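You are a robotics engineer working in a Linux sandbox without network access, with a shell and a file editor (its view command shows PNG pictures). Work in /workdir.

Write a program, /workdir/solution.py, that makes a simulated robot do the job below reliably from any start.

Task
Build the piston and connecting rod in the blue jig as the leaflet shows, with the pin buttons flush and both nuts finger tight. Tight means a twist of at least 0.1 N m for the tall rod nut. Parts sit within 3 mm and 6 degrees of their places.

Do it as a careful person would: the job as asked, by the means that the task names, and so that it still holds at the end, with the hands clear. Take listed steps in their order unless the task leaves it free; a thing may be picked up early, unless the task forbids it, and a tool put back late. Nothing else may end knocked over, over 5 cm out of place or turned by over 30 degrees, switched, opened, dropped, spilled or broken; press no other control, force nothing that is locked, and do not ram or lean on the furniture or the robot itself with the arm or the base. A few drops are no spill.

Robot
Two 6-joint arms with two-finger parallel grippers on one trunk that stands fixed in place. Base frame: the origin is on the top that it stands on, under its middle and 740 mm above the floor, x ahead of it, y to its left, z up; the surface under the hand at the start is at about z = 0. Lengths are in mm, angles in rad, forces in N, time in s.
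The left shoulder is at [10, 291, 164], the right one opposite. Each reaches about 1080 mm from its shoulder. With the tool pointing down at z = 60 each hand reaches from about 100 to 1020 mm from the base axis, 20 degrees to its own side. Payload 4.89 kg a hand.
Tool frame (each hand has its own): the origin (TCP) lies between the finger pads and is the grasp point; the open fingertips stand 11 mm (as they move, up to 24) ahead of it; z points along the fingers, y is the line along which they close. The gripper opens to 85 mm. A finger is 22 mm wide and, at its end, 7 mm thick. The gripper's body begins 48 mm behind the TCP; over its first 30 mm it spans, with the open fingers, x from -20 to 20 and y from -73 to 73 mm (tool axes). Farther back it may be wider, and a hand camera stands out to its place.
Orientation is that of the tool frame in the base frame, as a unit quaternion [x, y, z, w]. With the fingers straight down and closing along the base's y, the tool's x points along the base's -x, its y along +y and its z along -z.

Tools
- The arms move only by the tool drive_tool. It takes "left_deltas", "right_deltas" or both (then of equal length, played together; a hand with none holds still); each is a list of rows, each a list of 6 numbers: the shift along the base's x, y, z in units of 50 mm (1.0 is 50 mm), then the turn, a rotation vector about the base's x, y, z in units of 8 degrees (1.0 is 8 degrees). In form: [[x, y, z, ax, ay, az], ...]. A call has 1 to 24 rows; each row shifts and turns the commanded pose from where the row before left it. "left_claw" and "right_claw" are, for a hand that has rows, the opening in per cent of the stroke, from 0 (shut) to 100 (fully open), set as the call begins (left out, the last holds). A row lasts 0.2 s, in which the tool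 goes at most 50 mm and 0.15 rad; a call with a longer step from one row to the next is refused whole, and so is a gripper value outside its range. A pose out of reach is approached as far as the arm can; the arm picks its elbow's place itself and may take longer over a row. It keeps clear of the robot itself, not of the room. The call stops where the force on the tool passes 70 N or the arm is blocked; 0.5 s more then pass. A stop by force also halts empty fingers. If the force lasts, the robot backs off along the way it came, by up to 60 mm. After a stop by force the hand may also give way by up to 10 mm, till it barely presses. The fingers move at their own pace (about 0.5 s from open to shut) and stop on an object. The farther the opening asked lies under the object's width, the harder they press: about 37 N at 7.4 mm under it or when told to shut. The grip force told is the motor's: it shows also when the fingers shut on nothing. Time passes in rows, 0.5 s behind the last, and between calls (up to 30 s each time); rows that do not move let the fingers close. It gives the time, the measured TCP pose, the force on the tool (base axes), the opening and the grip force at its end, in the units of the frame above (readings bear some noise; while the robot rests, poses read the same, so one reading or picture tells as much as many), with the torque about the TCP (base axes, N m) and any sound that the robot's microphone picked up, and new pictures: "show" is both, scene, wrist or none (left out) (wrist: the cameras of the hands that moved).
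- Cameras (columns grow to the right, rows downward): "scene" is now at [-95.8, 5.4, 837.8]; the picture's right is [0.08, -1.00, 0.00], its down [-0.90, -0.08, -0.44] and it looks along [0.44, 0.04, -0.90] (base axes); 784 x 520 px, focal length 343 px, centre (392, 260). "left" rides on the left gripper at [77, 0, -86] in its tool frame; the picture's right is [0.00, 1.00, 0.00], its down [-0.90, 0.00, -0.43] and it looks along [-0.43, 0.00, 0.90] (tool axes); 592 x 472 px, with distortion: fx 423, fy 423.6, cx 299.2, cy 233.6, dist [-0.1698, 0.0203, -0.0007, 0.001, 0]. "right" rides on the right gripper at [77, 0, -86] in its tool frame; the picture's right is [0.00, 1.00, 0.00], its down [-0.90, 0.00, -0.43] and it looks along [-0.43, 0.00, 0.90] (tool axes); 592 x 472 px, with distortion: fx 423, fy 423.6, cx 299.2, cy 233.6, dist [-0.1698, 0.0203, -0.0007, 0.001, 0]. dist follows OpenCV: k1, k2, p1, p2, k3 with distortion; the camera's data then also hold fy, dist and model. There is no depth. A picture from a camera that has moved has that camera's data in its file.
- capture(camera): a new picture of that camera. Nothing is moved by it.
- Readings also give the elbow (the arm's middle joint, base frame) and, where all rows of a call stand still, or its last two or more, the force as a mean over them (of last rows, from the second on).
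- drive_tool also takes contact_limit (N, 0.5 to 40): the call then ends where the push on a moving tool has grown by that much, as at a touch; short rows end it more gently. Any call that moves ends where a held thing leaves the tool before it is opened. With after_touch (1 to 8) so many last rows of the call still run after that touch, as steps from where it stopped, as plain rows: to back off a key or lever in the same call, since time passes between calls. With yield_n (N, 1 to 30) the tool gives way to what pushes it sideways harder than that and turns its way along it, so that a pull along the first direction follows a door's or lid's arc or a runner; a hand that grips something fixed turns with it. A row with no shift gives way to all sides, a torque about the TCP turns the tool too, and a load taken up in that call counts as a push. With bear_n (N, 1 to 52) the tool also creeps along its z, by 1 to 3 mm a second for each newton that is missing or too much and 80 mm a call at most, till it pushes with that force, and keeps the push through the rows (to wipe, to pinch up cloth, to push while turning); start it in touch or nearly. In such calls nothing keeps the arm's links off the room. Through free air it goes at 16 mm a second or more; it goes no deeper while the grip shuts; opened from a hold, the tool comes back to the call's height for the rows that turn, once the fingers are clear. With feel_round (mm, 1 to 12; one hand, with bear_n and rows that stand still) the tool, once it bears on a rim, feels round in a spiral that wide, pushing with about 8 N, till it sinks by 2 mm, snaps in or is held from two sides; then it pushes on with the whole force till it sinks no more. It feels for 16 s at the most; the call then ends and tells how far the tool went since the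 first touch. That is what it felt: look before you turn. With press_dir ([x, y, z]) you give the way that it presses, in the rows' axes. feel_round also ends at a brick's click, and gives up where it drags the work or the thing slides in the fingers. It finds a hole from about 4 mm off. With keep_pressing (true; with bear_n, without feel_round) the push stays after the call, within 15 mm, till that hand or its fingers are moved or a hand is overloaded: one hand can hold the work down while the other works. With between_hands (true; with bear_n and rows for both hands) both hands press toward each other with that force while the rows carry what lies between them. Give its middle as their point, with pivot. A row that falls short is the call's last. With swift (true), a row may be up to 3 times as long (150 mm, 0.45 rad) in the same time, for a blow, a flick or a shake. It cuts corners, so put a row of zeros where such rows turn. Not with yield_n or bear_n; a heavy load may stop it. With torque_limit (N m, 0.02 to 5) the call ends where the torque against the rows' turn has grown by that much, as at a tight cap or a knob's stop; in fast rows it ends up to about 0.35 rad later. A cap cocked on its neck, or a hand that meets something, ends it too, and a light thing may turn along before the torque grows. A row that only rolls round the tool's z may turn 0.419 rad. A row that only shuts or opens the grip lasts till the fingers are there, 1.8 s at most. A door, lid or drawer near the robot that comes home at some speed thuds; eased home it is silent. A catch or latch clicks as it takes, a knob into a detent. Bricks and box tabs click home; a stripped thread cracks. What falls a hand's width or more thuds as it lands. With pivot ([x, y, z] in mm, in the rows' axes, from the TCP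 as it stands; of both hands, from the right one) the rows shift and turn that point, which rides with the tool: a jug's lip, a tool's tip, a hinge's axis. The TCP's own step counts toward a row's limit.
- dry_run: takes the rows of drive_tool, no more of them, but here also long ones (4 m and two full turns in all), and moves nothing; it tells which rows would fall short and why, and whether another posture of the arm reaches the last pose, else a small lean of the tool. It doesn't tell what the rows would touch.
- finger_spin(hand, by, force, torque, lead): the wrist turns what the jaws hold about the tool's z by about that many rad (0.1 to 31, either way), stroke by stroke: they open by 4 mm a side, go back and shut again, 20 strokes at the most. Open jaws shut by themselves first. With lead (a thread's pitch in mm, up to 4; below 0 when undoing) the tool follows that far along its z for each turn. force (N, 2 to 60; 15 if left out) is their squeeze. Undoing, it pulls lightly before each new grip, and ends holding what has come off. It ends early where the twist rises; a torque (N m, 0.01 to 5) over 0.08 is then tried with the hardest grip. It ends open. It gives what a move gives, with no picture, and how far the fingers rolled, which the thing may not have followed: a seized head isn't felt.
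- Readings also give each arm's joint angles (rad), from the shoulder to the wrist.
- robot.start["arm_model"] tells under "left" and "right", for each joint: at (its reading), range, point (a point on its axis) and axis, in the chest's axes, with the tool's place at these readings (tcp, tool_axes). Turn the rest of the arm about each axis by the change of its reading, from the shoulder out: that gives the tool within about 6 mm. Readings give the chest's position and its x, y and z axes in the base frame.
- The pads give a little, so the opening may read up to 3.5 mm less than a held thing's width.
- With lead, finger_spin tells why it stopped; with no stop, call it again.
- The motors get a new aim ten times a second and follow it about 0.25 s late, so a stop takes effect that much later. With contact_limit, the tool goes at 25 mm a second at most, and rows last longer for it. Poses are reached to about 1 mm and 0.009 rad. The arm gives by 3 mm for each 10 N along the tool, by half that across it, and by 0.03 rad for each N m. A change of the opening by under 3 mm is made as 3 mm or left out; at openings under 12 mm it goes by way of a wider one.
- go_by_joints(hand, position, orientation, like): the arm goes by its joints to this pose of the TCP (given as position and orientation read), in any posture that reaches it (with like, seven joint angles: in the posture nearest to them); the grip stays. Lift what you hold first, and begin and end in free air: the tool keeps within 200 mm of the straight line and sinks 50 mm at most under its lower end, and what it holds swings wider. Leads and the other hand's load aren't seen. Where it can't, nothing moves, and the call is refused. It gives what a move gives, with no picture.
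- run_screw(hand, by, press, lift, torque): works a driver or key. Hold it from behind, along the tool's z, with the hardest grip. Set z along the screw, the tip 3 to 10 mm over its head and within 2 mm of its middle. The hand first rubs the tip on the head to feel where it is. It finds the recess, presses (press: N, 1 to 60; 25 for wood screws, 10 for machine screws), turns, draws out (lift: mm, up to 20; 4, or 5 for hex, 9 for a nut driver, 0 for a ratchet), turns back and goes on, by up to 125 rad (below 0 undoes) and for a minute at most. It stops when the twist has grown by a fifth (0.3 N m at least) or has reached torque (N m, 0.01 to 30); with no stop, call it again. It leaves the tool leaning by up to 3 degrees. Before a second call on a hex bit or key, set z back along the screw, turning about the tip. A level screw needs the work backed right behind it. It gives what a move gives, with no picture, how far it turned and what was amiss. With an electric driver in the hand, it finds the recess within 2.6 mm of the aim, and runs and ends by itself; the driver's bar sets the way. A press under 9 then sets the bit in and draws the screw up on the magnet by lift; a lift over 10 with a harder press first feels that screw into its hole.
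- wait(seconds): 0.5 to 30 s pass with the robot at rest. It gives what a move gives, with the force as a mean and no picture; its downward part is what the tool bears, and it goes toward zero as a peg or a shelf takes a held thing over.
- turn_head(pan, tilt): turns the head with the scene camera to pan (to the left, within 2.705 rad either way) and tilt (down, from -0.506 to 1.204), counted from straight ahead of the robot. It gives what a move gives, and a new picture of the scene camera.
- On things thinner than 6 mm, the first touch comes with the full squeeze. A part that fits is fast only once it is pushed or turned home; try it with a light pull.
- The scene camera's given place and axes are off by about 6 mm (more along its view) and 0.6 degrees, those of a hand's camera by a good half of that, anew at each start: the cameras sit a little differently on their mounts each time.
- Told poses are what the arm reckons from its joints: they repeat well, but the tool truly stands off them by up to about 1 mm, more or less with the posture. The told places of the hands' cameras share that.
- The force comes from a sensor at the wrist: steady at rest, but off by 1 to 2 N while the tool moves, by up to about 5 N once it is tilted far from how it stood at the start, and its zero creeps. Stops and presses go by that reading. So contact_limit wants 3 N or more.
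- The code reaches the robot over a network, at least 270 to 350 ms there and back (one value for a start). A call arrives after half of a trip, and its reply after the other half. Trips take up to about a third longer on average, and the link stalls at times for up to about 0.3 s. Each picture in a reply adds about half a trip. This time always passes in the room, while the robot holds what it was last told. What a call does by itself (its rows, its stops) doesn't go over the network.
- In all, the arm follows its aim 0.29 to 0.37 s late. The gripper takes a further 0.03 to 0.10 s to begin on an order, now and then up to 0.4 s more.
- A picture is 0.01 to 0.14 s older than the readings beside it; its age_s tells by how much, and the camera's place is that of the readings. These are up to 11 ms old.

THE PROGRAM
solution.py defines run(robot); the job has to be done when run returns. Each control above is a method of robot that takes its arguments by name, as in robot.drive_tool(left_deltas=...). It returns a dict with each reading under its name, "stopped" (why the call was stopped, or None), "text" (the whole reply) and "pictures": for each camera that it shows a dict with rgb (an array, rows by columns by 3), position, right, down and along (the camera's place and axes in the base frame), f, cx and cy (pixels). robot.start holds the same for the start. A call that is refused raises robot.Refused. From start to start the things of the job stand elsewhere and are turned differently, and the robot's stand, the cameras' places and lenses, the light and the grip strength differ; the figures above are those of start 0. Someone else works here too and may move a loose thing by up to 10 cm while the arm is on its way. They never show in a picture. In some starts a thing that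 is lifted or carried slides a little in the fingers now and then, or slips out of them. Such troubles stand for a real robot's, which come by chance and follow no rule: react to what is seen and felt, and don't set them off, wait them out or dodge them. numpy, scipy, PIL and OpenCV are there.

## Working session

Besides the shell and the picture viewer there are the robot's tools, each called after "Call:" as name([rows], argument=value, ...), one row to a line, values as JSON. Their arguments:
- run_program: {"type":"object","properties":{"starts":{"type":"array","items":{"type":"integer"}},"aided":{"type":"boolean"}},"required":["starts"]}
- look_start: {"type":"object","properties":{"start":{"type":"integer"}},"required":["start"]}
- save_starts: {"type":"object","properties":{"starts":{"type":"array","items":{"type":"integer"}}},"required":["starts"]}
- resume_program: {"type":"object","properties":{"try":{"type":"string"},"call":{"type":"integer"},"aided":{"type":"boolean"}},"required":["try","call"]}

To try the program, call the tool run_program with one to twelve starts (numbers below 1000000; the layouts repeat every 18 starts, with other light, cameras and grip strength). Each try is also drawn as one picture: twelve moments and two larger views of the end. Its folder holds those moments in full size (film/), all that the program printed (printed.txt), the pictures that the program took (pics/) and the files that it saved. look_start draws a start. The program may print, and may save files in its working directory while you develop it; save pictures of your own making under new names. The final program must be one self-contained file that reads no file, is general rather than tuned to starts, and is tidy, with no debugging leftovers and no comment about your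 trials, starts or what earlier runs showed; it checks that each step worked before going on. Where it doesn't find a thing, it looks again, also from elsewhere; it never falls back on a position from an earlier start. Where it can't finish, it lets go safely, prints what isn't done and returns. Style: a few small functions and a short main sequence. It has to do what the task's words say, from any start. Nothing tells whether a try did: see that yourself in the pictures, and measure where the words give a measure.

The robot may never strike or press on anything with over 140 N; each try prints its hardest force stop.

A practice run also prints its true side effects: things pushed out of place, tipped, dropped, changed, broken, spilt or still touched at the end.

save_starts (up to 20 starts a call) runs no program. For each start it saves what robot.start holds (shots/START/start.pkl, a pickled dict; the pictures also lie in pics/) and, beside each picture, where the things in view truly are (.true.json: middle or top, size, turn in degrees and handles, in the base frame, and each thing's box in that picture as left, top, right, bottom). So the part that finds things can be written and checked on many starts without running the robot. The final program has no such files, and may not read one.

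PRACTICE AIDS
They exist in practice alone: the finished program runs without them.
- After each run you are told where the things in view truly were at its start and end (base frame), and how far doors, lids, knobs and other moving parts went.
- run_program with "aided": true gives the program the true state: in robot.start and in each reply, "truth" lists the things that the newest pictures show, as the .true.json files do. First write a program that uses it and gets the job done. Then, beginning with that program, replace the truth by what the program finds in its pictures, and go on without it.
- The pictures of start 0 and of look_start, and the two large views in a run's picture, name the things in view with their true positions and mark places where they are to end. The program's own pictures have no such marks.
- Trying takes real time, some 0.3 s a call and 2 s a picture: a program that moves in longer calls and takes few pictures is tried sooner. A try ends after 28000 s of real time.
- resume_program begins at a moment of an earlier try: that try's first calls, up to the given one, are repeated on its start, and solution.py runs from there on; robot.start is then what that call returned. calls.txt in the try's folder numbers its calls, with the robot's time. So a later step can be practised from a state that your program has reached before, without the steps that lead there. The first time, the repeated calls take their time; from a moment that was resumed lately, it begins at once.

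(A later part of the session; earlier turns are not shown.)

```bash
cd /workdir; cat src/dev.py src/build.sh; cat work/exp14.py | head -80; ls runs | tail -50
```

```text
import resource, pickle, os, sys, gc, ctypes, time, traceback
LOG = []
STATE = dict(t=0, calls=0, pics=0, cell=None, cap=1900)
def bore(r):
    cell = STATE["cell"]
    if cell is None or "rod" not in cell.built or "jig" not in cell.things:
        return ""
    J = inv(cell.things["jig"])
    near = [(t, apply(J, t["centre"])) for t in r.get("truth") or [] if t["name"] in ("new piston", "gudgeon pin", "pin button") and "centre" in t]
    return "BORE " + " ".join("%s %.1f" % (t["name"].split()[-1][:3], p[1]) for t, p in near if abs(p[1]) < 60 and abs(p[0]) < 30)
def fmt(a):
    if isinstance(a, np.ndarray) and a.shape == (4, 4):
        return "[%.1f %.1f %.1f | %.1f %.1f %.1f]" % tuple(step_between(np.eye(4), a))
    if isinstance(a, (np.ndarray, list, tuple)) and len(a) and not isinstance(a[0], str):
        return "(" + " ".join("%.2f" % x if abs(x) < 1 else "%.1f" % x for x in np.ravel(a)) + ")"
    if isinstance(a, (float, np.floating)):
        return "%.2f" % a
    return str(a)[:300]
def note(*args):
    with open("log.txt", "a") as f:
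        f.write("%6.1f " % STATE["t"] + " ".join(fmt(a) for a in args) + "\n")
def watch(arm, poses, limits):
    r = arm.reading; STATE["t"] = r["t"]
    with open("moves.txt", "a") as f:
        f.write("%6.1f %s n%d %s miss %s F %s w %.1f %s %s %s\n" % (r["t"], arm.side, len(poses), fmt(arm.pose), fmt(step_between(poses[-1], arm.pose)), fmt(r[arm.side + "_force"]), arm.width, limits or "", (r["stopped"] or "")[:60], bore(r)))
    if r["t"] > STATE["cap"]:
        note("TIME CAP"); raise RuntimeError("time cap")
    if r["stopped"] and not limits:
        note("STOP", arm.side, arm.pose, r["stopped"])
    extra = [k for k in r if "sound" in k or "heard" in k or "micro" in k]
    if extra:
        note("SOUND", [str(r[k]) for k in extra])
TRUE_NAME = dict(piston="new piston", rod="connecting rod", pin="gudgeon pin", button="pin button", shell="bearing shell", gauge="crankpin gauge", cap="rod cap", nut="tall rod nut")
DISTURB = dict(size=0.0, done=set())
def disturbed(cell, end, way, goal):
    name = [a.holds for a in cell.arms if a.holds][0]
    seed = int(abs(cell.robot.start["left_position"][0] * 10))
    if not goal.guides or name in DISTURB["done"] or not DISTURB["size"] or seed % 3:
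        return end
    DISTURB["done"].add(name)
    v = np.random.default_rng(seed + len(DISTURB["done"])).normal(size=3)
    v = unit(v - way * (v @ way)) * DISTURB["size"]
    note("disturbed", v)
    return frame(v) @ end
def keep(view, arm, cell, reply):
    STATE["pics"] += 1
    truth, extra = reply.get("truth") or [], []
    if arm.holds:
        at = apply(view.tool @ inv(arm.grip), middle(shape_of(arm.holds)))
        same = [t for t in truth if t["name"] == TRUE_NAME[kind_of(arm.holds)] and "centre" in t]
        if same:
            t = min(same, key=lambda t: norm(t["centre"] - at))
            extra = ["TRUE-belief", t["centre"] - at, "tilt", t["tilt"], "yaw", t["yaw"]]
    elif "pin" in cell.built and 38 < arm.width < 42:
        J = inv(cell.things["jig"])
        extra = ["%s %.0f t%d" % (t["name"][-6:], apply(J, t["centre"])[1], t["tilt"]) for t in truth if t["name"] in ("new piston", "gudgeon pin", "pin button") and "centre" in t]
    note("pic", STATE["pics"], arm.side, *extra)
    os.makedirs("views", exist_ok=True)
    meta = {k: v for k, v in view.__dict__.items() if k not in ("image", "field", "blind")}
    pickle.dump(dict(meta=meta, truth=truth, things=dict(cell.things), holds=arm.holds, grip=arm.grip, side=arm.side, kept=list(cell.kept), built=list(cell.built),
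                     poses={a.side: a.pose for a in cell.arms}), open("views/%03d.pkl" % STATE["pics"], "wb"))
def checkpoint(cell, steps):
    STATE["cell"] = cell
    gc.collect(); ctypes.CDLL("libc.so.6").malloc_trim(0)
    state = dict(left=len(steps), t=STATE["t"], things=cell.things, last_seen=cell.last_seen, kept=cell.kept, built=cell.built,
                 arms=[{k: v for k, v in arm.__dict__.items() if k not in ("robot", "reading")} for arm in cell.arms])
    pickle.dump(state, open("state%02d.pkl" % len(steps), "wb"))
RESUME = None
def resumed(cell, steps):
    if RESUME is None:
        return steps
    state = pickle.loads(RESUME)
    cell.things, cell.last_seen, cell.kept, cell.built = state["things"], state["last_seen"], state["kept"], state["built"]
    reading = cell.robot.wait(seconds=0.5)
    for arm, saved in zip(cell.arms, state["arms"]):
        arm.__dict__.update(saved); arm.reading = reading
    return steps[-state["left"]:]
#!/bin/sh
# usage: build.sh dev [state.pkl to resume from] | final
cd /workdir/src
if [ "$1" = final ]; then cat [1-9]*.py | grep -v '# dev$' > ../solution.py
else cat [1-9]*.py dev.py > ../solution.py
  [ -n "$2" ] && python3 -c "print('RESUME =', repr(open('/workdir/$2','rb').read()))" >> ../solution.py
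fi
cd ..; python3 -c "import solution" && wc -l solution.py

def truths(cell, replies):
    J = inv(cell.things["jig"]); out = {}
    for reply in replies:
        for t in reply.get("truth") or []:
            if t["name"] in ("new piston", "gudgeon pin", "pin button") and "centre" in t:
                c = apply(J, t["centre"])
                if abs(c[0]) < 100 and abs(c[1]) < 140:
                    out["%s(%.0f %.0f %.0f t%s)" % (t["name"][-3:], *c, t["tilt"])] = 1
    return " ".join(out)

def run(robot):
    cell = Cell(robot); resumed(cell, [0] * 12)
    for a in cell.arms:
        a.aim, a.opening = a.pose, a.width
    arm = arm_beside(cell, SIDE); J = cell.things["jig"][:3, :3]
    ref = arm.pose
    def at(dx, dy, dz):
        return frame(J @ (dx, dy * SIDE, dz)) @ ref
    def say(tag, look=True):
        print(tag, fmt(J.T @ step_between(ref, arm.pose)[:3]), fmt(J.T @ arm.reading[arm.side + "_force"]), truths(cell, [robot.capture(camera=arm.side)]) if look else "")
    say("start")
    for dx, dz, force in ((0, 0, 12), (0, 0, 17), (0, 0, 22), (1, 0, 17), (-1, 0, 17), (-2, 0, 17), (0, 1, 17), (0, -1, 17), (0, 2, 17)):
        arm.glide([frame(J @ (0, 5 * SIDE, 0)) @ arm.aim], 3)
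        arm.glide([at(dx, 4, dz), at(dx, -12, dz)], 2, contact_limit=force)
        say((dx, dz, force))
        print("      T", fmt(J.T @ arm.reading[arm.side + "_ft_torque"]), "other", fmt(J.T @ arm.reading[cell.other(arm).side + "_force"]), arm.width, (arm.reading["stopped"] or "")[:30])
014_start0
015_start1
015_start10
015_start11
015_start12
015_start2
015_start3
015_start4
015_start5
015_start6
015_start7
015_start8
015_start9
016_start13
016_start14
016_start15
016_start16
016_start17
017_start0
017_start10
017_start4
018_start4
019_start1
019_start12
019_start15
020_start19
020_start20
020_start23
020_start25
020_start26
020_start30
021_start26
022_start19
022_start20
022_start23
022_start25
022_start30
022_start4
023_start30
024_start30
025_start30
026_start39
026_start40
026_start42
026_start43
026_start45
026_start47
026_start48
026_start50
026_start51
```

```bash
cd /workdir; grep -v " pic " runs/026_start39/log.txt | sed -n '/===== pin buttons/,$p' | cut -c1-210 | head -90
```

```text
 283.1 ===== pin buttons cpu 76.65 MB 106 284 00:04
 301.8 press 1 5.50 [14.7 -15.1 13.5 | -115.2 115.2 22.4] -2.02 (0.10 -0.30 1.4) True BORE pis -0.6 pin -1.6
 301.8 fault left left hand would fall short: row 8, 9, 10 (row 8: the arm would meet the robot's body; short by 5.0 mm and 0.0 rad; another posture of the arm reaches 
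 301.8 fault left left hand would fall short: row 8, 9, 10 (row 8: the arm would meet the robot's body; short by 5.0 mm and 0.0 rad; another posture of the arm reaches 
 301.8 fault left left hand would fall short: row 8, 9, 10 (row 8: the arm would meet the robot's body; short by 6.0 mm and 0.0 rad; another posture of the arm reaches 
 325.2 fault right right hand would fall short: row 9 (row 9: the arm would meet the other arm; short by 30.0 mm and 0.0 rad; another posture of the arm reaches the last
 325.2 fault right right hand would fall short: row 9 (row 9: the arm would meet the other arm; short by 30.0 mm and 0.0 rad; another posture of the arm reaches the last
 325.2 fault right right hand would fall short: row 9 (row 9: the arm would meet the other arm; short by 30.0 mm and 0.0 rad; another posture of the arm reaches the last
 338.1 take first button right [-0.0 -5.5 20.4 | 123.4 -123.4 8.1] 28 8.50 (3.5 21.5)
 338.1 confirm pin board [0.4 0.3 0.0 | -0.0 0.0 -0.1] 0.82
 338.1 confirm first button [-0.1 0.0 0.0 | -0.0 -0.0 -0.1] 0.66
 355.3 in hand first button (0.03 0.13 -0.17 2.0 -1.1 -0.14) -> (-0.02 0.07 -1.7) 0.66
 366.0 inspect first button [-0.2 0.2 0.1 | -0.6 -0.0 -0.3] 0.50
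 387.5 press 1 5.50 [14.7 -15.1 13.5 | -115.2 115.2 22.4] -1.92 (0.10 -1.6 2.0) False BORE pis -0.6 pin -1.6
 399.5 take first button left [-0.0 -10.6 18.2 | -123.4 123.4 8.1] 28 8.50 (7.1 7.5)
 399.5 confirm first button [-0.1 0.3 0.1 | -0.0 0.1 -0.2] 0.74
 412.9 in hand first button (-0.02 -0.93 0.60 0.62 0.00 -0.09) -> (-0.03 -0.01 1.2) 0.67
 412.9 sighted piston [0.2 -0.2 -0.0 | 0.0 -0.0 -0.3] 0.70
 419.3 feed first button (0.00 0.00 0.00) -2.88 (0.40 0.70 0.40) BORE pis -0.6 pin 0.4 but -22.6
 433.8 press -1 0 [-0.0 -16.7 19.8 | -119.3 119.3 15.7] -1.71 (0.50 2.2 0.00) True BORE pis 0.4 pin 1.4
 440.1 brass 0.91
 458.2 brass 0.91
 458.2 SETBACK the first button is not in its place
 462.2 locate first button [328.7 -122.2 11.0 | 0.1 -127.2 -127.2] 0.44
 474.3 closely first button [338.8 -121.2 18.5 | -11.3 -10.4 85.1] 0.33
 474.3 brass 0.90
 474.3 brass 0.89
 474.3 locate first button [217.2 -119.4 8.1 | 93.8 7.5 7.9] 0.46
 490.6 closely first button [217.9 -122.7 11.0 | 89.7 8.0 8.0] 0.30
 490.6 brass 1.00
 490.6 brass 0.93
 490.6 locate first button [326.4 -18.1 10.9 | 89.8 -7.8 -7.8] 0.39
 508.5 closely first button [333.0 -11.7 10.0 | 89.8 -7.5 -7.5] 0.36
 508.5 brass 0.95
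 508.5 brass 0.95
 522.7 locate first button [277.4 36.5 0.0 | 0.4 -127.1 -127.1] 0.44
 538.1 closely first button [279.8 41.1 17.8 | -11.3 -10.5 85.4] 0.42
 538.1 brass 1.76
 550.8 take first button right [-8.6 -3.0 15.0 | -80.8 -110.4 -80.8] 21.60 67 (51.0 46.0)
 550.8 confirm first button [-4.2 -1.8 -0.5 | 0.0 0.1 -0.3] 0.33
 550.8 SETBACK the first button is not where it was
 559.4 locate first button [281.9 40.4 17.8 | -11.7 -9.6 78.2] 0.46
 572.0 closely first button [278.2 36.8 0.4 | 86.5 -8.7 -7.5] 0.43
 572.0 brass 2.27
 587.4 take first button right [2.9 34.7 5.0 | 66.4 100.8 -86.6] 21.60 60 (11.8 15.0)
 587.4 confirm first button [0.6 -0.0 0.7 | 0.0 0.1 0.0] 0.41
 598.2 SETBACK the fingers missed the first button
 606.6 locate first button [280.0 29.6 0.4 | 86.3 -9.0 -6.5] 0.52
 617.5 closely first button [280.6 27.9 0.0 | 0.1 127.2 127.2] 0.69
 617.5 brass 2.27
 630.0 take first button right [-0.0 35.5 -0.0 | 80.9 -46.7 46.7] 21.60 60 (0.00 0.00)
 630.0 confirm first button [0.1 -0.0 -0.2 | 0.0 -0.1 -0.0] 0.60
 643.2 in hand first button (-0.27 0.40 -0.55 -0.66 -0.33 0.00) -> (-0.03 -0.00 -1.1) 0.50
 651.7 inspect first button [0.3 -0.1 -0.2 | 0.3 -0.0 -0.1] 0.56
 661.1 take first button right [-0.0 35.5 0.0 | 90.0 0.0 0.0] 21.60 60 (0.31 0.00)
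 661.1 confirm first button [-0.4 -0.0 0.8 | -0.0 0.1 -0.0] 0.57
 673.5 in hand first button (-0.39 0.02 -0.44 0.07 -1.2 -0.00) -> (-0.01 0.04 -0.72) 0.52
 683.4 inspect first button [-0.2 0.1 -0.1 | -0.3 0.0 -0.1] 0.37
 691.0 take first button right [-0.0 35.5 0.0 | 90.0 0.0 0.0] 21.60 60 (0.31 0.00)
 691.0 confirm first button [-0.5 -0.0 -0.4 | 0.0 -0.1 -0.0] 0.41
 701.7 in hand first button (-1.1 0.03 -0.21 0.06 -1.6 0.01) -> (-0.03 0.07 -1.5) 0.60
 710.1 inspect first button [0.5 -0.2 -0.3 | -0.2 0.0 0.0] 0.38
 724.6 take first button right [0.0 35.5 -0.0 | -0.0 -127.3 127.3] 21.60 60 (0.18 0.00)
 724.6 confirm first button [2.1 -0.0 -0.3 | 0.0 0.1 0.0] 0.67
 738.6 in hand first button (0.29 -0.01 0.03 -0.05 -0.39 0.00) -> (0.01 -0.03 -0.49) 0.50
 748.0 inspect first button [-0.7 -0.3 -0.6 | 0.2 -0.0 0.4] 0.66
 761.3 take first button right [-0.0 35.5 0.0 | 90.0 0.0 0.0] 21.60 60 (0.40 0.00)
 761.3 confirm first button [-1.7 0.0 0.0 | 0.0 0.4 -0.0] 0.57
 775.4 in hand first button (0.15 -0.00 -0.13 -0.01 -1.4 -0.00) -> (0.01 -0.02 0.43) 0.51
 783.6 inspect first button [0.3 -0.3 -0.6 | 0.0 -0.0 -0.4] 0.57
 791.7 take first button right [-0.0 35.5 0.0 | 90.0 0.0 0.0] 21.60 60 (0.44 0.00)
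 791.7 confirm first button [-0.2 -0.0 0.1 | 0.0 -0.0 -0.0] 0.52
 801.7 in hand first button (0.05 -0.02 -0.21 -0.04 -1.3 -0.00) -> (0.00 -0.04 0.17) 0.59
 812.4 inspect first button [0.1 -0.1 -0.6 | 0.3 -0.0 -0.3] 0.56
 820.2 take first button right [-0.0 35.5 0.0 | 90.0 0.0 0.0] 21.60 60 (0.41 0.00)
 820.2 confirm first button [-0.0 -0.0 -0.3 | 0.0 -0.2 0.0] 0.54
 833.9 in hand first button (0.09 0.02 -0.10 0.05 -1.2 -0.00) -> (0.00 0.02 0.32) 0.57
 844.6 inspect first button [0.3 -0.3 -0.4 | 0.2 -0.0 -0.4] 0.52
 853.2 take first button right [-0.0 35.5 0.0 | 90.0 0.0 0.0] 21.60 60 (0.41 0.00)
 853.2 confirm first button [-0.3 -0.0 -0.2 | -0.0 0.0 -0.0] 0.55
 866.6 in hand first button (0.33 0.02 -0.04 0.03 -1.6 0.00) -> (0.01 0.00 0.83) 0.58
 877.2 inspect first button [-0.5 0.1 0.1 | -0.2 -0.0 -0.5] 0.59
 877.2 UNFINISHED the fingers missed the first button
```

```bash
cd /workdir; for r in 47 51 50; do echo == $r; grep "=====" runs/026_start$r/log.txt | cut -c1-40 | tr '\n' ';'; echo; grep BORE runs/026_start$r/moves.txt | awk '{t=$1; s=$0; sub(/.*BORE/,"",s); if (s!=p && s!="" && s!=" ") printf "%s:%s | ", t, s; p=s}' | fold -w 220 | tail -12; echo; done; grep -n "no way out" -B6 -A3 runs/026_start45/log.txt | cut -c1-200
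```

```text
== 47
   0.0 ===== finding the things cpu 0.51;  99.5 ===== piston cpu 55.07 MB 95 281 ; 175.9 ===== rod cpu 60.55 MB 103 281 00; 223.2 ===== pin cpu 63.78 MB 103 281 00; 298.6 ===== pin buttons cpu 73.02 MB 10; 443.1 ===== lower shell cpu 84.59 MB 10; 488.6 ===== gauge cpu 93.50 MB 108 281 ; 520.9 ===== upper shell cpu 96.55 MB 10; 570.8 ===== cap cpu 105.51 MB 109 281 0; 609.5 ===== first nut cpu 110.04 MB 110; 752.7 ===== second nut cpu 118.17 MB 11; 971.7 ===== pressing the buttons flush ;
237.1: pis 1.5 | 267.9: pis 1.5 pin -21.5 | 269.4: pis 1.5 pin -16.5 | 270.9: pis 0.5 pin -16.5 | 273.8: pis 1.5 pin -14.5 | 296.0: pis 1.5 pin -0.5 | 317.6: pis -0.5 pin -2.5 | 339.4: pis -0.5 pin -2.5 but -51.5 | 343.8
: pis -0.5 pin -2.5 but -50.5 | 348.2: pis 0.5 pin -1.5 but -23.5 | 349.6: pis -0.5 pin -2.5 but -25.5 | 365.4: pis 0.5 pin 2.5 but -16.5 | 367.9: pis -0.5 pin 1.5 but -17.5 | 389.4: pis 1.5 pin 3.5 but -15.5 | 408.7: pi
s 1.5 pin 3.5 but -15.5 but 51.5 | 412.0: pis 1.5 pin 3.5 but -15.5 but 50.5 | 416.5: pis -0.5 pin 2.5 but -16.5 but 22.5 | 418.2: pis 0.5 pin 2.5 but -16.5 but 24.5 | 434.6: pis -0.5 pin 0.5 but -18.5 but 18.5 | 437.2: 
pis -0.5 pin -0.5 but -18.5 but 18.5 | 465.3: pis -0.5 pin -0.5 but -18.5 | 517.0: pis -0.5 pin 0.5 but -18.5 | 622.0: pis -0.5 pin 0.5 but -18.5 but 18.5 | 636.4: pis -0.5 pin 0.5 but -18.5 | 663.4: pis 0.5 pin 0.5 but 
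-18.5 | 679.8: pis 0.5 pin -0.5 but -19.5 | 778.7: pis 0.5 pin -0.5 but -19.5 but 19.5 | 813.5: pis 0.5 pin -0.5 but -19.5 | 821.7: pis 0.5 pin 0.5 but -19.5 | 826.6: pis 0.5 pin -0.5 but -19.5 | 860.5: pis 0.5 pin -1.5 
but -19.5 | 864.5: pis 0.5 pin -0.5 but -19.5 | 868.9: pis 0.5 pin -1.5 but -19.5 | 873.3: pis 0.5 pin -0.5 but -19.5 | 889.3: pis 0.5 pin -1.5 but -19.5 | 926.8: pis 0.5 pin -1.5 but -20.5 | 988.7: pis 1.5 pin 3.5 but -
15.5 | 1001.1: pis 0.5 pin 1.5 but -17.5 | 1011.0: pis 0.5 pin 1.5 but -17.5 but 19.5 | 
== 51
   0.0 ===== finding the things cpu 0.59; 139.0 ===== piston cpu 62.46 MB 102 286; 202.7 ===== rod cpu 66.25 MB 103 286 00; 239.4 ===== pin cpu 69.26 MB 103 286 00; 298.0 ===== pin buttons cpu 72.97 MB 10; 441.8 ===== lower shell cpu 83.21 MB 10; 491.2 ===== gauge cpu 91.80 MB 108 286 ; 522.5 ===== upper shell cpu 94.59 MB 10; 562.3 ===== cap cpu 101.90 MB 109 286 0; 602.5 ===== first nut cpu 108.11 MB 110; 769.7 ===== second nut cpu 132.15 MB 11;1109.5 ===== pressing the buttons flush ;
244.4: pis -1.4 | 277.4: pis 0.6 pin -16.4 | 278.9: pis 0.6 pin -15.4 | 295.4: pis 0.6 pin -0.4 | 316.3: pis -1.4 pin -2.4 | 341.6: pis -1.4 pin -2.4 but -52.4 | 348.2: pis -0.4 pin 0.6 but -24.4 | 349.6: pis -1.4 pin -0
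.4 but -25.4 | 363.4: pis 0.6 pin 1.6 but -17.4 | 365.9: pis -1.4 pin 0.6 but -18.4 | 387.4: pis 0.6 pin 2.6 but -16.4 | 410.8: pis 0.6 pin 2.6 but -16.4 but 50.6 | 412.7: pis 0.6 pin 2.6 but -16.4 but 49.6 | 417.1: pis 
-0.4 pin 1.6 but -17.4 but 21.6 | 418.4: pis -0.4 pin 1.6 but -17.4 but 23.6 | 433.9: pis -0.4 pin -1.4 but -19.4 but 17.6 | 436.2: pis -0.4 pin -1.4 but -20.4 but 17.6 | 462.7: pis -0.4 pin -1.4 but -20.4 | 593.5: pis -
0.4 pin -1.4 but -20.4 but 17.6 | 636.5: pis -0.4 pin -1.4 but -20.4 | 677.9: pis -0.4 pin -0.4 but -19.4 | 695.1: pis -0.4 pin 0.6 but -19.4 | 699.7: pis -0.4 pin -0.4 but -19.4 | 720.7: pis -0.4 pin 0.6 but -18.4 | 724
.7: pis -0.4 pin -0.4 but -18.4 | 728.6: pis -0.4 pin 0.6 but -18.4 | 736.8: pis -0.4 pin 1.6 but -18.4 | 740.9: pis -0.4 pin 0.6 but -18.4 | 778.7: pis -0.4 pin 0.6 but -18.4 but 19.6 | 786.2: pis -0.4 pin 0.6 but -18.4
 | 1012.1: pis -0.4 pin 0.6 but -18.4 but 19.6 | 1127.2: pis 0.6 pin 2.6 but -16.4 but 20.6 | 1141.7: pis -0.4 pin 0.6 but -18.4 but 18.6 | 
== 50
   0.0 ===== finding the things cpu 0.58;  98.8 ===== piston cpu 60.44 MB 95 282 ; 171.9 ===== rod cpu 65.12 MB 103 282 00; 214.3 ===== pin cpu 67.97 MB 103 282 00; 269.4 ===== pin buttons cpu 72.08 MB 10; 420.9 ===== lower shell cpu 83.76 MB 10; 465.1 ===== gauge cpu 92.86 MB 108 282 ; 497.7 ===== upper shell cpu 96.02 MB 10; 548.6 ===== cap cpu 103.65 MB 109 282 0; 666.0 ===== first nut cpu 118.74 MB 110; 868.1 ===== second nut cpu 141.90 MB 11;1052.3 ===== pressing the buttons flush ;
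219.9: pis -0.0 | 250.9: pis 1.0 pin -17.0 | 252.5: pis 1.0 pin -16.0 | 253.9: pis -0.0 pin -17.0 | 266.8: pis 1.0 pin -0.0 | 269.4: pis -0.0 pin -0.0 | 289.1: pis -1.0 pin -2.0 | 312.4: pis -1.0 pin -2.0 but -51.0 | 319
.2: pis -0.0 pin 1.0 but -22.0 | 320.6: pis -0.0 pin 1.0 but -24.0 | 337.6: pis 1.0 pin 2.0 but -17.0 | 340.0: pis -0.0 pin 2.0 but -17.0 | 361.6: pis 1.0 pin 3.0 but -16.0 | 389.0: pis 1.0 pin 3.0 but -16.0 but 51.0 | 3
91.2: pis 1.0 pin 3.0 but -16.0 but 50.0 | 393.6: pis 1.0 pin 3.0 but -16.0 but 51.0 | 398.1: pis -1.0 pin 1.0 but -18.0 but 23.0 | 399.5: pis -0.0 pin 2.0 but -17.0 but 24.0 | 412.9: pis -1.0 pin -1.0 but -20.0 but 18.0
 | 415.2: pis -1.0 pin -1.0 but -20.0 but 17.0 | 444.3: pis -1.0 pin -1.0 but -20.0 | 476.9: pis -1.0 pin -1.0 but -20.0 but 17.0 | 487.7: pis -1.0 pin -1.0 but -20.0 | 693.1: pis -1.0 pin -1.0 but -20.0 but 17.0 | 698.9
: pis -1.0 pin -1.0 but -20.0 | 775.9: pis 1.0 pin -0.0 but -19.0 | 780.3: pis -0.0 pin -1.0 but -20.0 | 784.3: pis 1.0 pin -0.0 but -20.0 | 789.1: pis -0.0 pin -1.0 but -20.0 | 794.3: pis -0.0 pin -0.0 but -20.0 | 798.5
: pis -0.0 pin -1.0 but -20.0 | 802.7: pis -0.0 pin -0.0 but -20.0 | 806.9: pis -0.0 pin -1.0 but -20.0 | 819.5: pis 1.0 pin -0.0 but -20.0 | 824.3: pis -0.0 pin -1.0 but -20.0 | 828.2: pis 1.0 pin -1.0 but -20.0 | 832.3
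: pis -0.0 pin -1.0 but -20.0 | 836.2: pis 1.0 pin -1.0 but -21.0 | 840.4: pis -0.0 pin -2.0 but -21.0 | 844.4: pis -0.0 pin -1.0 but -21.0 | 865.3: pis -0.0 pin -2.0 but -21.0 | 991.4: pis -0.0 pin -1.0 but -21.0 | 995.
5: pis -0.0 pin -2.0 but -21.0 | 1049.5: pis -0.0 pin -3.0 but -24.0 | 1069.5: pis -0.0 pin 1.0 but -18.0 | 1083.9: pis -0.0 pin 1.0 | 1086.3: pis -0.0 pin 1.0 but 20.0 | 1108.7: pis -0.0 pin 1.0 but -18.0 | 1114.2: pis 
-0.0 pin 1.0 | 1121.7: pis -0.0 pin 1.0 but -18.0 | 1142.3: pis -0.0 pin 1.0 | 1155.3: pis -0.0 pin 1.0 but 20.0 | 1178.1: pis -0.0 pin 1.0 but -18.0 | 1216.8: pis -0.0 pin 1.0 | 1222.3: pis -0.0 pin 1.0 but -18.0 | 1226
.5: pis -0.0 pin 1.0 | 1239.5: pis -0.0 pin 1.0 but 20.0 | 1274.3: pis -0.0 pin 1.0 but -18.0 but 20.0 | 1301.7: pis -0.0 pin 1.0 but -18.0 | 1341.2: pis -0.0 pin 1.0 but -18.0 but 20.0 | 1348.9: pis -0.0 pin 1.0 but -18
.0 | 1365.7: pis -0.0 pin 1.0 | 1369.8: pis -0.0 pin 1.0 but -18.0 | 1382.4: pis -0.0 pin 1.0 | 1388.2: pis -0.0 pin 1.0 but -18.0 | 1397.0: pis -0.0 pin 1.0 | 1404.4: pis -0.0 pin 1.0 but -18.0 | 
174- 869.3 pic 67 right
175- 869.3 closely upper shell [301.5 -324.0 36.2 | 0.0 -0.0 75.5] 0.29
176- 869.3 locate upper shell [349.0 -297.7 217.9 | 110.3 -142.1 0.2] 0.11
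177- 888.6 pic 68 right
178- 893.3 pic 69 right
179- 898.2 pic 70 right
180: 902.5 SETBACK the right arm has no way out
181- 909.0 pic 71 right
182- 909.0 locate upper shell [314.7 -322.9 12.7 | -140.8 -112.1 0.0] 0.41
183- 918.6 pic 72 right
--
218-1115.3 pic 95 right
219-1115.3 closely upper shell [301.4 -326.4 36.2 | -0.0 -0.0 76.3] 0.30
220-1115.3 locate upper shell [352.2 -298.0 218.0 | 84.1 -159.0 0.2] 0.13
221-1138.4 pic 96 right
222-1143.1 pic 97 right
223-1148.0 pic 98 right
224:1152.2 SETBACK the right arm has no way out
225-1158.8 pic 99 right
226-1158.8 locate upper shell [314.9 -322.6 12.7 | -141.0 -111.9 0.0] 0.40
227-1168.9 pic 100 right
--
262-1381.4 pic 123 right
263-1381.4 closely upper shell [301.1 -324.9 36.2 | 0.0 0.0 -105.0] 0.26
264-1381.4 locate upper shell [268.3 293.4 23.7 | 81.5 45.2 45.2] 0.19
265-1401.8 pic 124 right
266-1406.5 pic 125 right
267-1411.2 pic 126 right
268:1415.6 SETBACK the right arm has no way out
269-1422.1 pic 127 right
270-1422.1 locate upper shell [314.3 -323.0 12.7 | -139.9 -113.2 0.0] 0.40
271-1431.8 pic 128 right
--
306-1651.2 pic 151 right
307-1651.2 closely upper shell [319.2 -321.7 9.9 | 135.8 102.0 7.9] 0.28
308-1651.2 locate upper shell [348.0 -303.8 217.6 | 87.9 -156.9 0.2] 0.14
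309-1678.0 pic 152 right
310-1682.9 pic 153 right
311-1687.8 pic 154 right
312:1692.4 SETBACK the right arm has no way out
313-1698.8 pic 155 right
314-1698.8 locate upper shell [314.4 -322.6 12.7 | -140.3 -112.8 0.0] 0.40
315-1710.2 pic 156 right
```

```bash
cd /workdir; for r in 39 42 48 51 50; do echo == $r; t=$(grep "feed first button" runs/026_start$r/log.txt | head -1 | awk '{print $1}'); grep "take first\|in hand first" runs/026_start$r/log.txt | awk -v t=$t '$1<=t' | tail -2 | cut -c1-150; awk -v t=$t '$1>=t-8 && $1<=t+6' runs/026_start$r/moves.txt | cut -c1-230; done
```

```text
== 39
 399.5 take first button left [-0.0 -10.6 18.2 | -123.4 123.4 8.1] 28 8.50 (7.1 7.5)
 412.9 in hand first button (-0.02 -0.93 0.60 0.62 0.00 -0.09) -> (-0.03 -0.01 1.2) 0.67
 412.9 left n8 [271.7 -0.4 81.6 | 123.9 123.2 -8.0] miss (-0.55 0.12 -0.29 0.13 0.06 -0.29) F (-0.50 0.20 0.50) w 13.5   BORE pis -0.6 pin -1.6 but -51.6
 414.8 left n1 [272.5 -0.2 80.4 | 123.5 123.0 -8.4] miss (0.23 -0.08 -0.08 0.34 -0.02 0.01) F (0.10 0.10 0.70) w 13.5   BORE pis -0.6 pin -1.6 but -51.6
 419.3 left n18 [272.0 -29.0 80.2 | 123.4 122.9 -8.6] miss (-0.25 5.1 -0.28 0.18 -0.02 0.01) F (0.40 0.70 0.40) w 13.5 {'contact_limit': 7} stopped in row 18 (left hand): the force on the tool changed BORE pis -0.6 pin 0.4 but -22
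 420.6 left n1 [272.0 -28.9 80.1 | 123.1 122.7 -9.1] miss (0.00 0.10 -0.10 -0.49 0.01 0.08) F (0.40 0.70 -0.20) w 21.6   BORE pis -0.6 pin 0.4 but -26.6
 423.3 left n9 [272.2 -23.5 120.0 | 123.1 122.7 -9.1] miss (0.19 -0.03 0.18 -0.25 0.00 0.04) F (0.20 0.30 0.00) w 21.6 {'contact_limit': 25}  BORE pis -0.6 pin 0.4 but -26.6
 425.3 left n2 [272.0 -23.6 200.2 | 123.1 122.7 -8.5] miss (-0.01 -0.13 0.21 -0.00 -0.24 0.06) F (0.50 0.80 -0.30) w 21.6   BORE pis -0.6 pin 0.4 but -26.6
== 42
 368.3 take first button left [-9.1 -10.6 15.8 | -109.5 105.7 -21.8] 28 8.50 (6.9 7.5)
 386.5 in hand first button (0.03 -0.53 0.44 0.12 0.00 0.14) -> (0.07 -0.01 0.88) 0.45
 386.5 left n18 [271.5 50.4 82.1 | 123.2 123.7 -7.9] miss (0.14 0.12 0.23 0.12 -0.07 0.27) F (0.90 0.70 -1.0) w 14.1   BORE pis 0.2 pin -0.8 but -50.8
 388.5 left n1 [271.7 50.4 80.8 | 124.8 122.2 -8.1] miss (0.16 -0.15 -0.14 0.24 0.00 -0.22) F (0.70 0.50 -1.2) w 14.1   BORE pis 0.2 pin -0.8 but -50.8
 393.1 left n18 [271.3 20.5 80.6 | 124.5 121.9 -8.4] miss (-0.23 3.9 -0.34 -0.17 -0.08 -0.21) F (0.80 2.1 -1.6) w 14.1 {'contact_limit': 7} stopped in row 18 (left hand): the force on the tool changed BORE pis 1.2 pin 1.2 but -20.
 394.5 left n1 [271.3 20.6 80.6 | 124.5 121.9 -8.4] miss (0.00 0.10 0.00 0.00 0.00 0.00) F (0.50 1.2 -1.1) w 22.4   BORE pis 1.2 pin 0.2
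 397.2 left n8 [271.4 26.3 120.8 | 124.5 121.9 -8.4] miss (0.04 0.38 0.57 0.00 0.00 0.00) F (0.40 0.60 -1.2) w 22.4 {'contact_limit': 25}  BORE pis 0.2 pin 0.2
 399.1 left n2 [271.0 26.3 200.9 | 124.5 121.9 -8.2] miss (-0.36 0.38 0.94 -0.00 -0.16 0.01) F (0.50 0.80 -1.5) w 22.4   BORE pis 0.2 pin 0.2
== 48
 311.2 take first button left [-9.1 -10.6 15.8 | -109.5 105.7 -21.8] 28 8.50 (32.1 7.5)
 329.0 in hand first button (-0.02 0.00 -0.07 0.93 0.00 -0.08) -> (-0.05 0.00 -0.34) 0.45
 331.1 left n1 [221.5 -1.3 81.9 | 123.0 123.2 -8.7] miss (0.61 -0.34 -0.00 0.32 0.00 0.27) F (-0.10 0.30 0.60) w 13.9   BORE pis -1.2 pin -1.2 but -51.2
 332.3 left n1 [221.6 -1.1 81.8 | 123.3 122.5 -9.2] miss (0.71 -0.14 -0.10 -0.08 0.05 -0.22) F (-0.60 0.30 0.80) w 13.9   BORE pis -1.2 pin -1.2 but -51.2
 333.5 left n1 [220.4 -0.7 81.7 | 123.3 122.5 -9.2] miss (-0.49 0.26 -0.20 -0.08 0.05 -0.22) F (-0.40 0.50 0.40) w 13.9   BORE pis -1.2 pin -1.2 but -52.2
 337.7 left n19 [219.8 -24.1 81.7 | 123.1 123.2 -9.1] miss (-1.1 10.9 -0.20 0.24 0.25 0.25) F (-0.90 -0.10 -0.20) w 13.9 {'contact_limit': 7} stopped in row 16 (left hand): the force on the tool changed BORE pis -1.2 pin -0.2 but 
 339.1 left n1 [221.0 -21.2 82.0 | 122.7 122.7 -8.7] miss (1.2 -0.10 0.30 -0.25 -0.57 -0.04) F (-0.60 0.00 -0.10) w 13.9   BORE pis -1.2 pin 0.8 but -31.2
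 341.3 left n8 [221.1 -25.5 83.3 | 123.4 122.6 -8.5] miss (0.17 9.5 -0.10 0.32 -0.19 -0.21) F (-0.90 0.50 0.00) w 13.9 {'contact_limit': 7} stopped in row 6 (left hand): the force on the tool changed  BORE pis -0.2 pin 1.8 but -27
 342.7 left n1 [221.2 -25.3 83.3 | 123.2 122.3 -9.2] miss (0.10 0.20 0.00 -0.57 0.08 -0.01) F (-0.50 0.70 -0.10) w 22.4   BORE pis -0.2 pin 1.8
== 51
 323.6 take first button left [-9.1 -10.6 15.8 | -109.5 105.7 -21.8] 28 8.50 (32.1 7.5)
 341.6 in hand first button (-0.00 -0.19 0.01 1.1 0.00 0.10) -> (0.03 0.00 -0.14) 0.61
 341.6 left n13 [272.2 49.1 81.8 | 123.8 123.3 -8.4] miss (0.26 0.46 -0.10 0.04 0.31 -0.20) F (1.1 -0.20 0.80) w 13.9   BORE pis -1.4 pin -2.4 but -52.4
 343.7 left n1 [273.2 49.1 81.7 | 123.8 122.0 -9.4] miss (0.50 0.25 -0.01 -0.00 0.11 0.19) F (0.50 -0.30 0.40) w 13.9   BORE pis -1.4 pin -2.4 but -52.4
 348.2 left n19 [272.8 20.5 81.4 | 124.1 122.2 -9.1] miss (0.13 5.7 -0.31 0.41 0.18 0.11) F (0.70 1.7 0.70) w 13.9 {'contact_limit': 7} stopped in row 19 (left hand): the force on the tool changed BORE pis -0.4 pin 0.6 but -24.4
 349.6 left n1 [272.9 20.9 82.3 | 123.8 121.7 -9.6] miss (0.10 0.40 0.90 -0.57 -0.08 -0.07) F (0.30 0.30 0.40) w 21.4   BORE pis -1.4 pin -0.4 but -25.4
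 352.1 left n8 [272.2 26.2 120.7 | 123.8 121.7 -9.6] miss (-0.81 0.00 -0.29 -0.29 -0.04 -0.04) F (0.50 -0.30 0.10) w 21.4 {'contact_limit': 25}  BORE pis -1.4 pin -0.4 but -25.4
 353.9 left n2 [272.5 26.4 199.8 | 123.8 121.7 -9.6] miss (-0.51 0.20 -0.20 -0.29 -0.04 -0.04) F (0.90 -0.10 0.10) w 21.4   BORE pis -1.4 pin -0.4 but -25.4
== 50
 297.4 take first button left [-0.0 -10.6 18.2 | -123.4 123.4 8.1] 28 8.50 (11.5 7.5)
 312.4 in hand first button (0.02 -0.33 0.48 0.59 -0.00 0.10) -> (0.05 -0.01 0.58) 0.55
 312.4 left n7 [271.5 99.1 82.2 | 123.4 123.4 -7.9] miss (0.42 0.06 0.25 0.13 -0.08 0.02) F (0.00 0.50 0.20) w 14.0   BORE pis -1.0 pin -2.0 but -51.0
 314.4 left n1 [271.0 99.6 81.2 | 123.8 122.7 -8.6] miss (-0.16 0.16 0.05 0.22 0.04 -0.02) F (0.00 0.00 -0.50) w 14.0   BORE pis -1.0 pin -2.0 but -51.0
 319.2 left n19 [272.0 70.3 81.1 | 123.5 122.6 -8.9] miss (0.85 4.9 -0.05 -0.10 0.05 0.06) F (-1.0 1.6 1.4) w 14.0 {'contact_limit': 7} stopped in row 19 (left hand): the force on the tool changed BORE pis -0.0 pin 1.0 but -22.0
 320.6 left n1 [270.8 70.5 81.0 | 123.5 122.6 -8.9] miss (-1.2 0.20 -0.10 0.00 0.00 0.00) F (-1.0 0.40 0.60) w 22.4   BORE pis -0.0 pin 1.0 but -24.0
 323.4 left n9 [272.4 75.5 121.0 | 123.5 122.6 -8.9] miss (0.32 -0.50 0.31 0.00 0.00 0.00) F (0.60 0.60 0.30) w 22.4 {'contact_limit': 25}  BORE pis -0.0 pin 1.0 but -24.0
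```

```bash
cd /workdir; cat work/dv.py work/sub.py; sed -n 1,60p work/fake.py
```

```text
"""dv.py run n[,n..] [-s scale] [-r radius] : overlays of saved views; crops round the TCP"""
import sys,glob,pickle,re,numpy as np,cv2
sys.path.insert(0,'/workdir'); sys.path.insert(0,'/workdir/work')
import solution as S
from data import overlay,sheet
from PIL import Image
def get(run,n):
    d=pickle.load(open(f'/workdir/runs/{run}/views/{n:03d}.pkl','rb'))
    pics=sorted(p for p in glob.glob(f'/workdir/runs/{run}/pics/*.png') if not p.split('/')[-1].startswith('000'))
    v=S.View.__new__(S.View); v.__dict__.update(d['meta']); v.field=None
    v.raw=np.asarray(Image.open(pics[n-1]).convert('RGB')); v.image=cv2.GaussianBlur(v.raw.astype(np.float32),(0,0),0.7)
    other='left' if d['side']=='right' else 'right'
    bars=[S.MAST]+S.links(d['side'],d['poses'][d['side']])[:3]+S.links(other,d['poses'][other])
    v.blind=sum((S.bar(*l) for l in bars),S.finger_shape(v.opening).at(v.tool)).triangles
    return v,d
def solid(d,without=()): return sum((S.shape_of(n).at(p) for n,p in d['things'].items() if n not in without),S.Shape())
if __name__=='__main__':
    a=sys.argv; opt=lambda k,x: float(a[a.index(k)+1]) if k in a else x
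    ims=[]
    for n in map(int,a[2].split(',')):
        v,d=get(a[1],n); sol=solid(d)
        if d['holds']: sol=sol+S.shape_of(d['holds']).at(v.tool@np.linalg.inv(d['grip']))
        r=opt('-r',0)
        im=overlay(v,[] if '-n' in a else [sol],None,opt('-s',1),(S.apply(v.tool,(opt('-x',0),0,opt('-z',25))),r) if r else None)
        ims.append(im[::-1,::-1])
    sheet(ims,int(opt('-c',3)))
def sub(path, a, b, n=1):
    path='/workdir/src/'+path if not path.startswith(('/','work')) else path
    s=open(path).read(); assert s.count(a)>=1, (path,a); assert n==0 or s.count(a)==n,(path,a,s.count(a)); open(path,'w').write(s.replace(a,b))
"""kinematic dry run of the planner: fake.py layouts..."""
import sys,pickle,time,os,numpy as np
sys.path.insert(0,'/workdir'); import solution as S
from numpy.linalg import inv
from scipy.spatial.transform import Rotation
class Fake:
    class Refused(Exception): pass
    def __init__(s):
        s.pose={k:S.pose_of(k,(-30,330,600,0,0,0)) for k in S.SIDES}; s.w={k:85 for k in S.SIDES}; s.t=0; s.start=s.read(); s.next_width=0
    def read(s,stopped=None):
        r=dict(t=s.t,stopped=stopped,text='')
        for k in S.SIDES: r.update({k+'_position':s.pose[k][:3,3].copy(),k+'_orientation':Rotation.from_matrix(s.pose[k][:3,:3]).as_quat(),k+'_width':s.w[k],k+'_force':[0,0,0]})
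        return r
    def drive_tool(s,**a):
        for k in S.SIDES:
            rows=a.get(k+'_deltas',[]); assert len(rows)<=24
            for row in rows:
                st=np.array(row)*S.ROW_UNITS
                assert np.linalg.norm(st[:3])<=50.01 and (np.linalg.norm(st[3:])<8.6 or np.linalg.norm(st[3:5])<0.5 and abs(st[5])<24),st
                s.pose[k]=S.stepped(s.pose[k],st); s.t+=0.2
            if k+'_claw' in a: s.w[k]=a[k+'_claw']*.85 or s.next_width
        s.t+=1; return s.read()
    def dry_run(s,**a): return {'every row is in reach':1}
    def finger_spin(s,**a): return s.read('rose to the torque')
LOG=[]
S.note=lambda *a: LOG.append(a); S.watch=S.checkpoint=lambda *a:None
for i in map(int,sys.argv[1:]):
    robot=Fake(); things=pickle.load(open(f'/workdir/work/things{i}.pkl','rb')); LOG.clear()
    if (inv(things['jig'])@things['pin board'])[1,3]>0: things['jig']=things['jig']@S.turn('z',180)
    def survey(cell):
        for n,p in things.items(): cell.place(n,p)
        return True
    S.survey=survey
    class V: tool=np.eye(4)
    S.Cell.look=lambda s,arm: V
    def confirm(cell,name,view): robot.next_width=[l for l in LOG if l[0]=='take'][-1][-2].width if 0 else S._w
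    S.confirm=confirm
    old=getattr(S,'_plans',None) or S.plans; S._plans=old
    def plans(*a):
        for p in old(*a): S._w=p[1].width; yield p
    S.plans=plans
    S.grip_seen=lambda cell,arm,view: arm.grip
    S.sighted=lambda *a: np.eye(4)
    S.inspect=lambda cell,arm,name,goal: cell.place(name,goal.pose)
    S.shows_brass=lambda *a: True
    h=[0]
    def nut_height(*a): h[0]+=1; return 7.5*(h[0]%2)
    S.nut_height=nut_height
    S.find=lambda cell,name,*a: cell.place(name,cell.last_seen[name])
    t=time.process_time(); S.run(robot)
    out=[]
    for l in LOG:
        if l[0]=='take':
            kind=S.kind_of(l[1]); out.append('%s:%s c%d t%s'%(l[1].replace('first ','1').replace('second ','2')[:6],l[2][0],l[5],'/'.join('%.0f'%x for x in l[6])))
        if l[0] in('SETBACK','UNFINISHED'): out.append(str(l[1]))
    print(i,'cpu %.0f sim %.0f'%(time.process_time()-t,robot.t),' '.join(out),flush=True)
```

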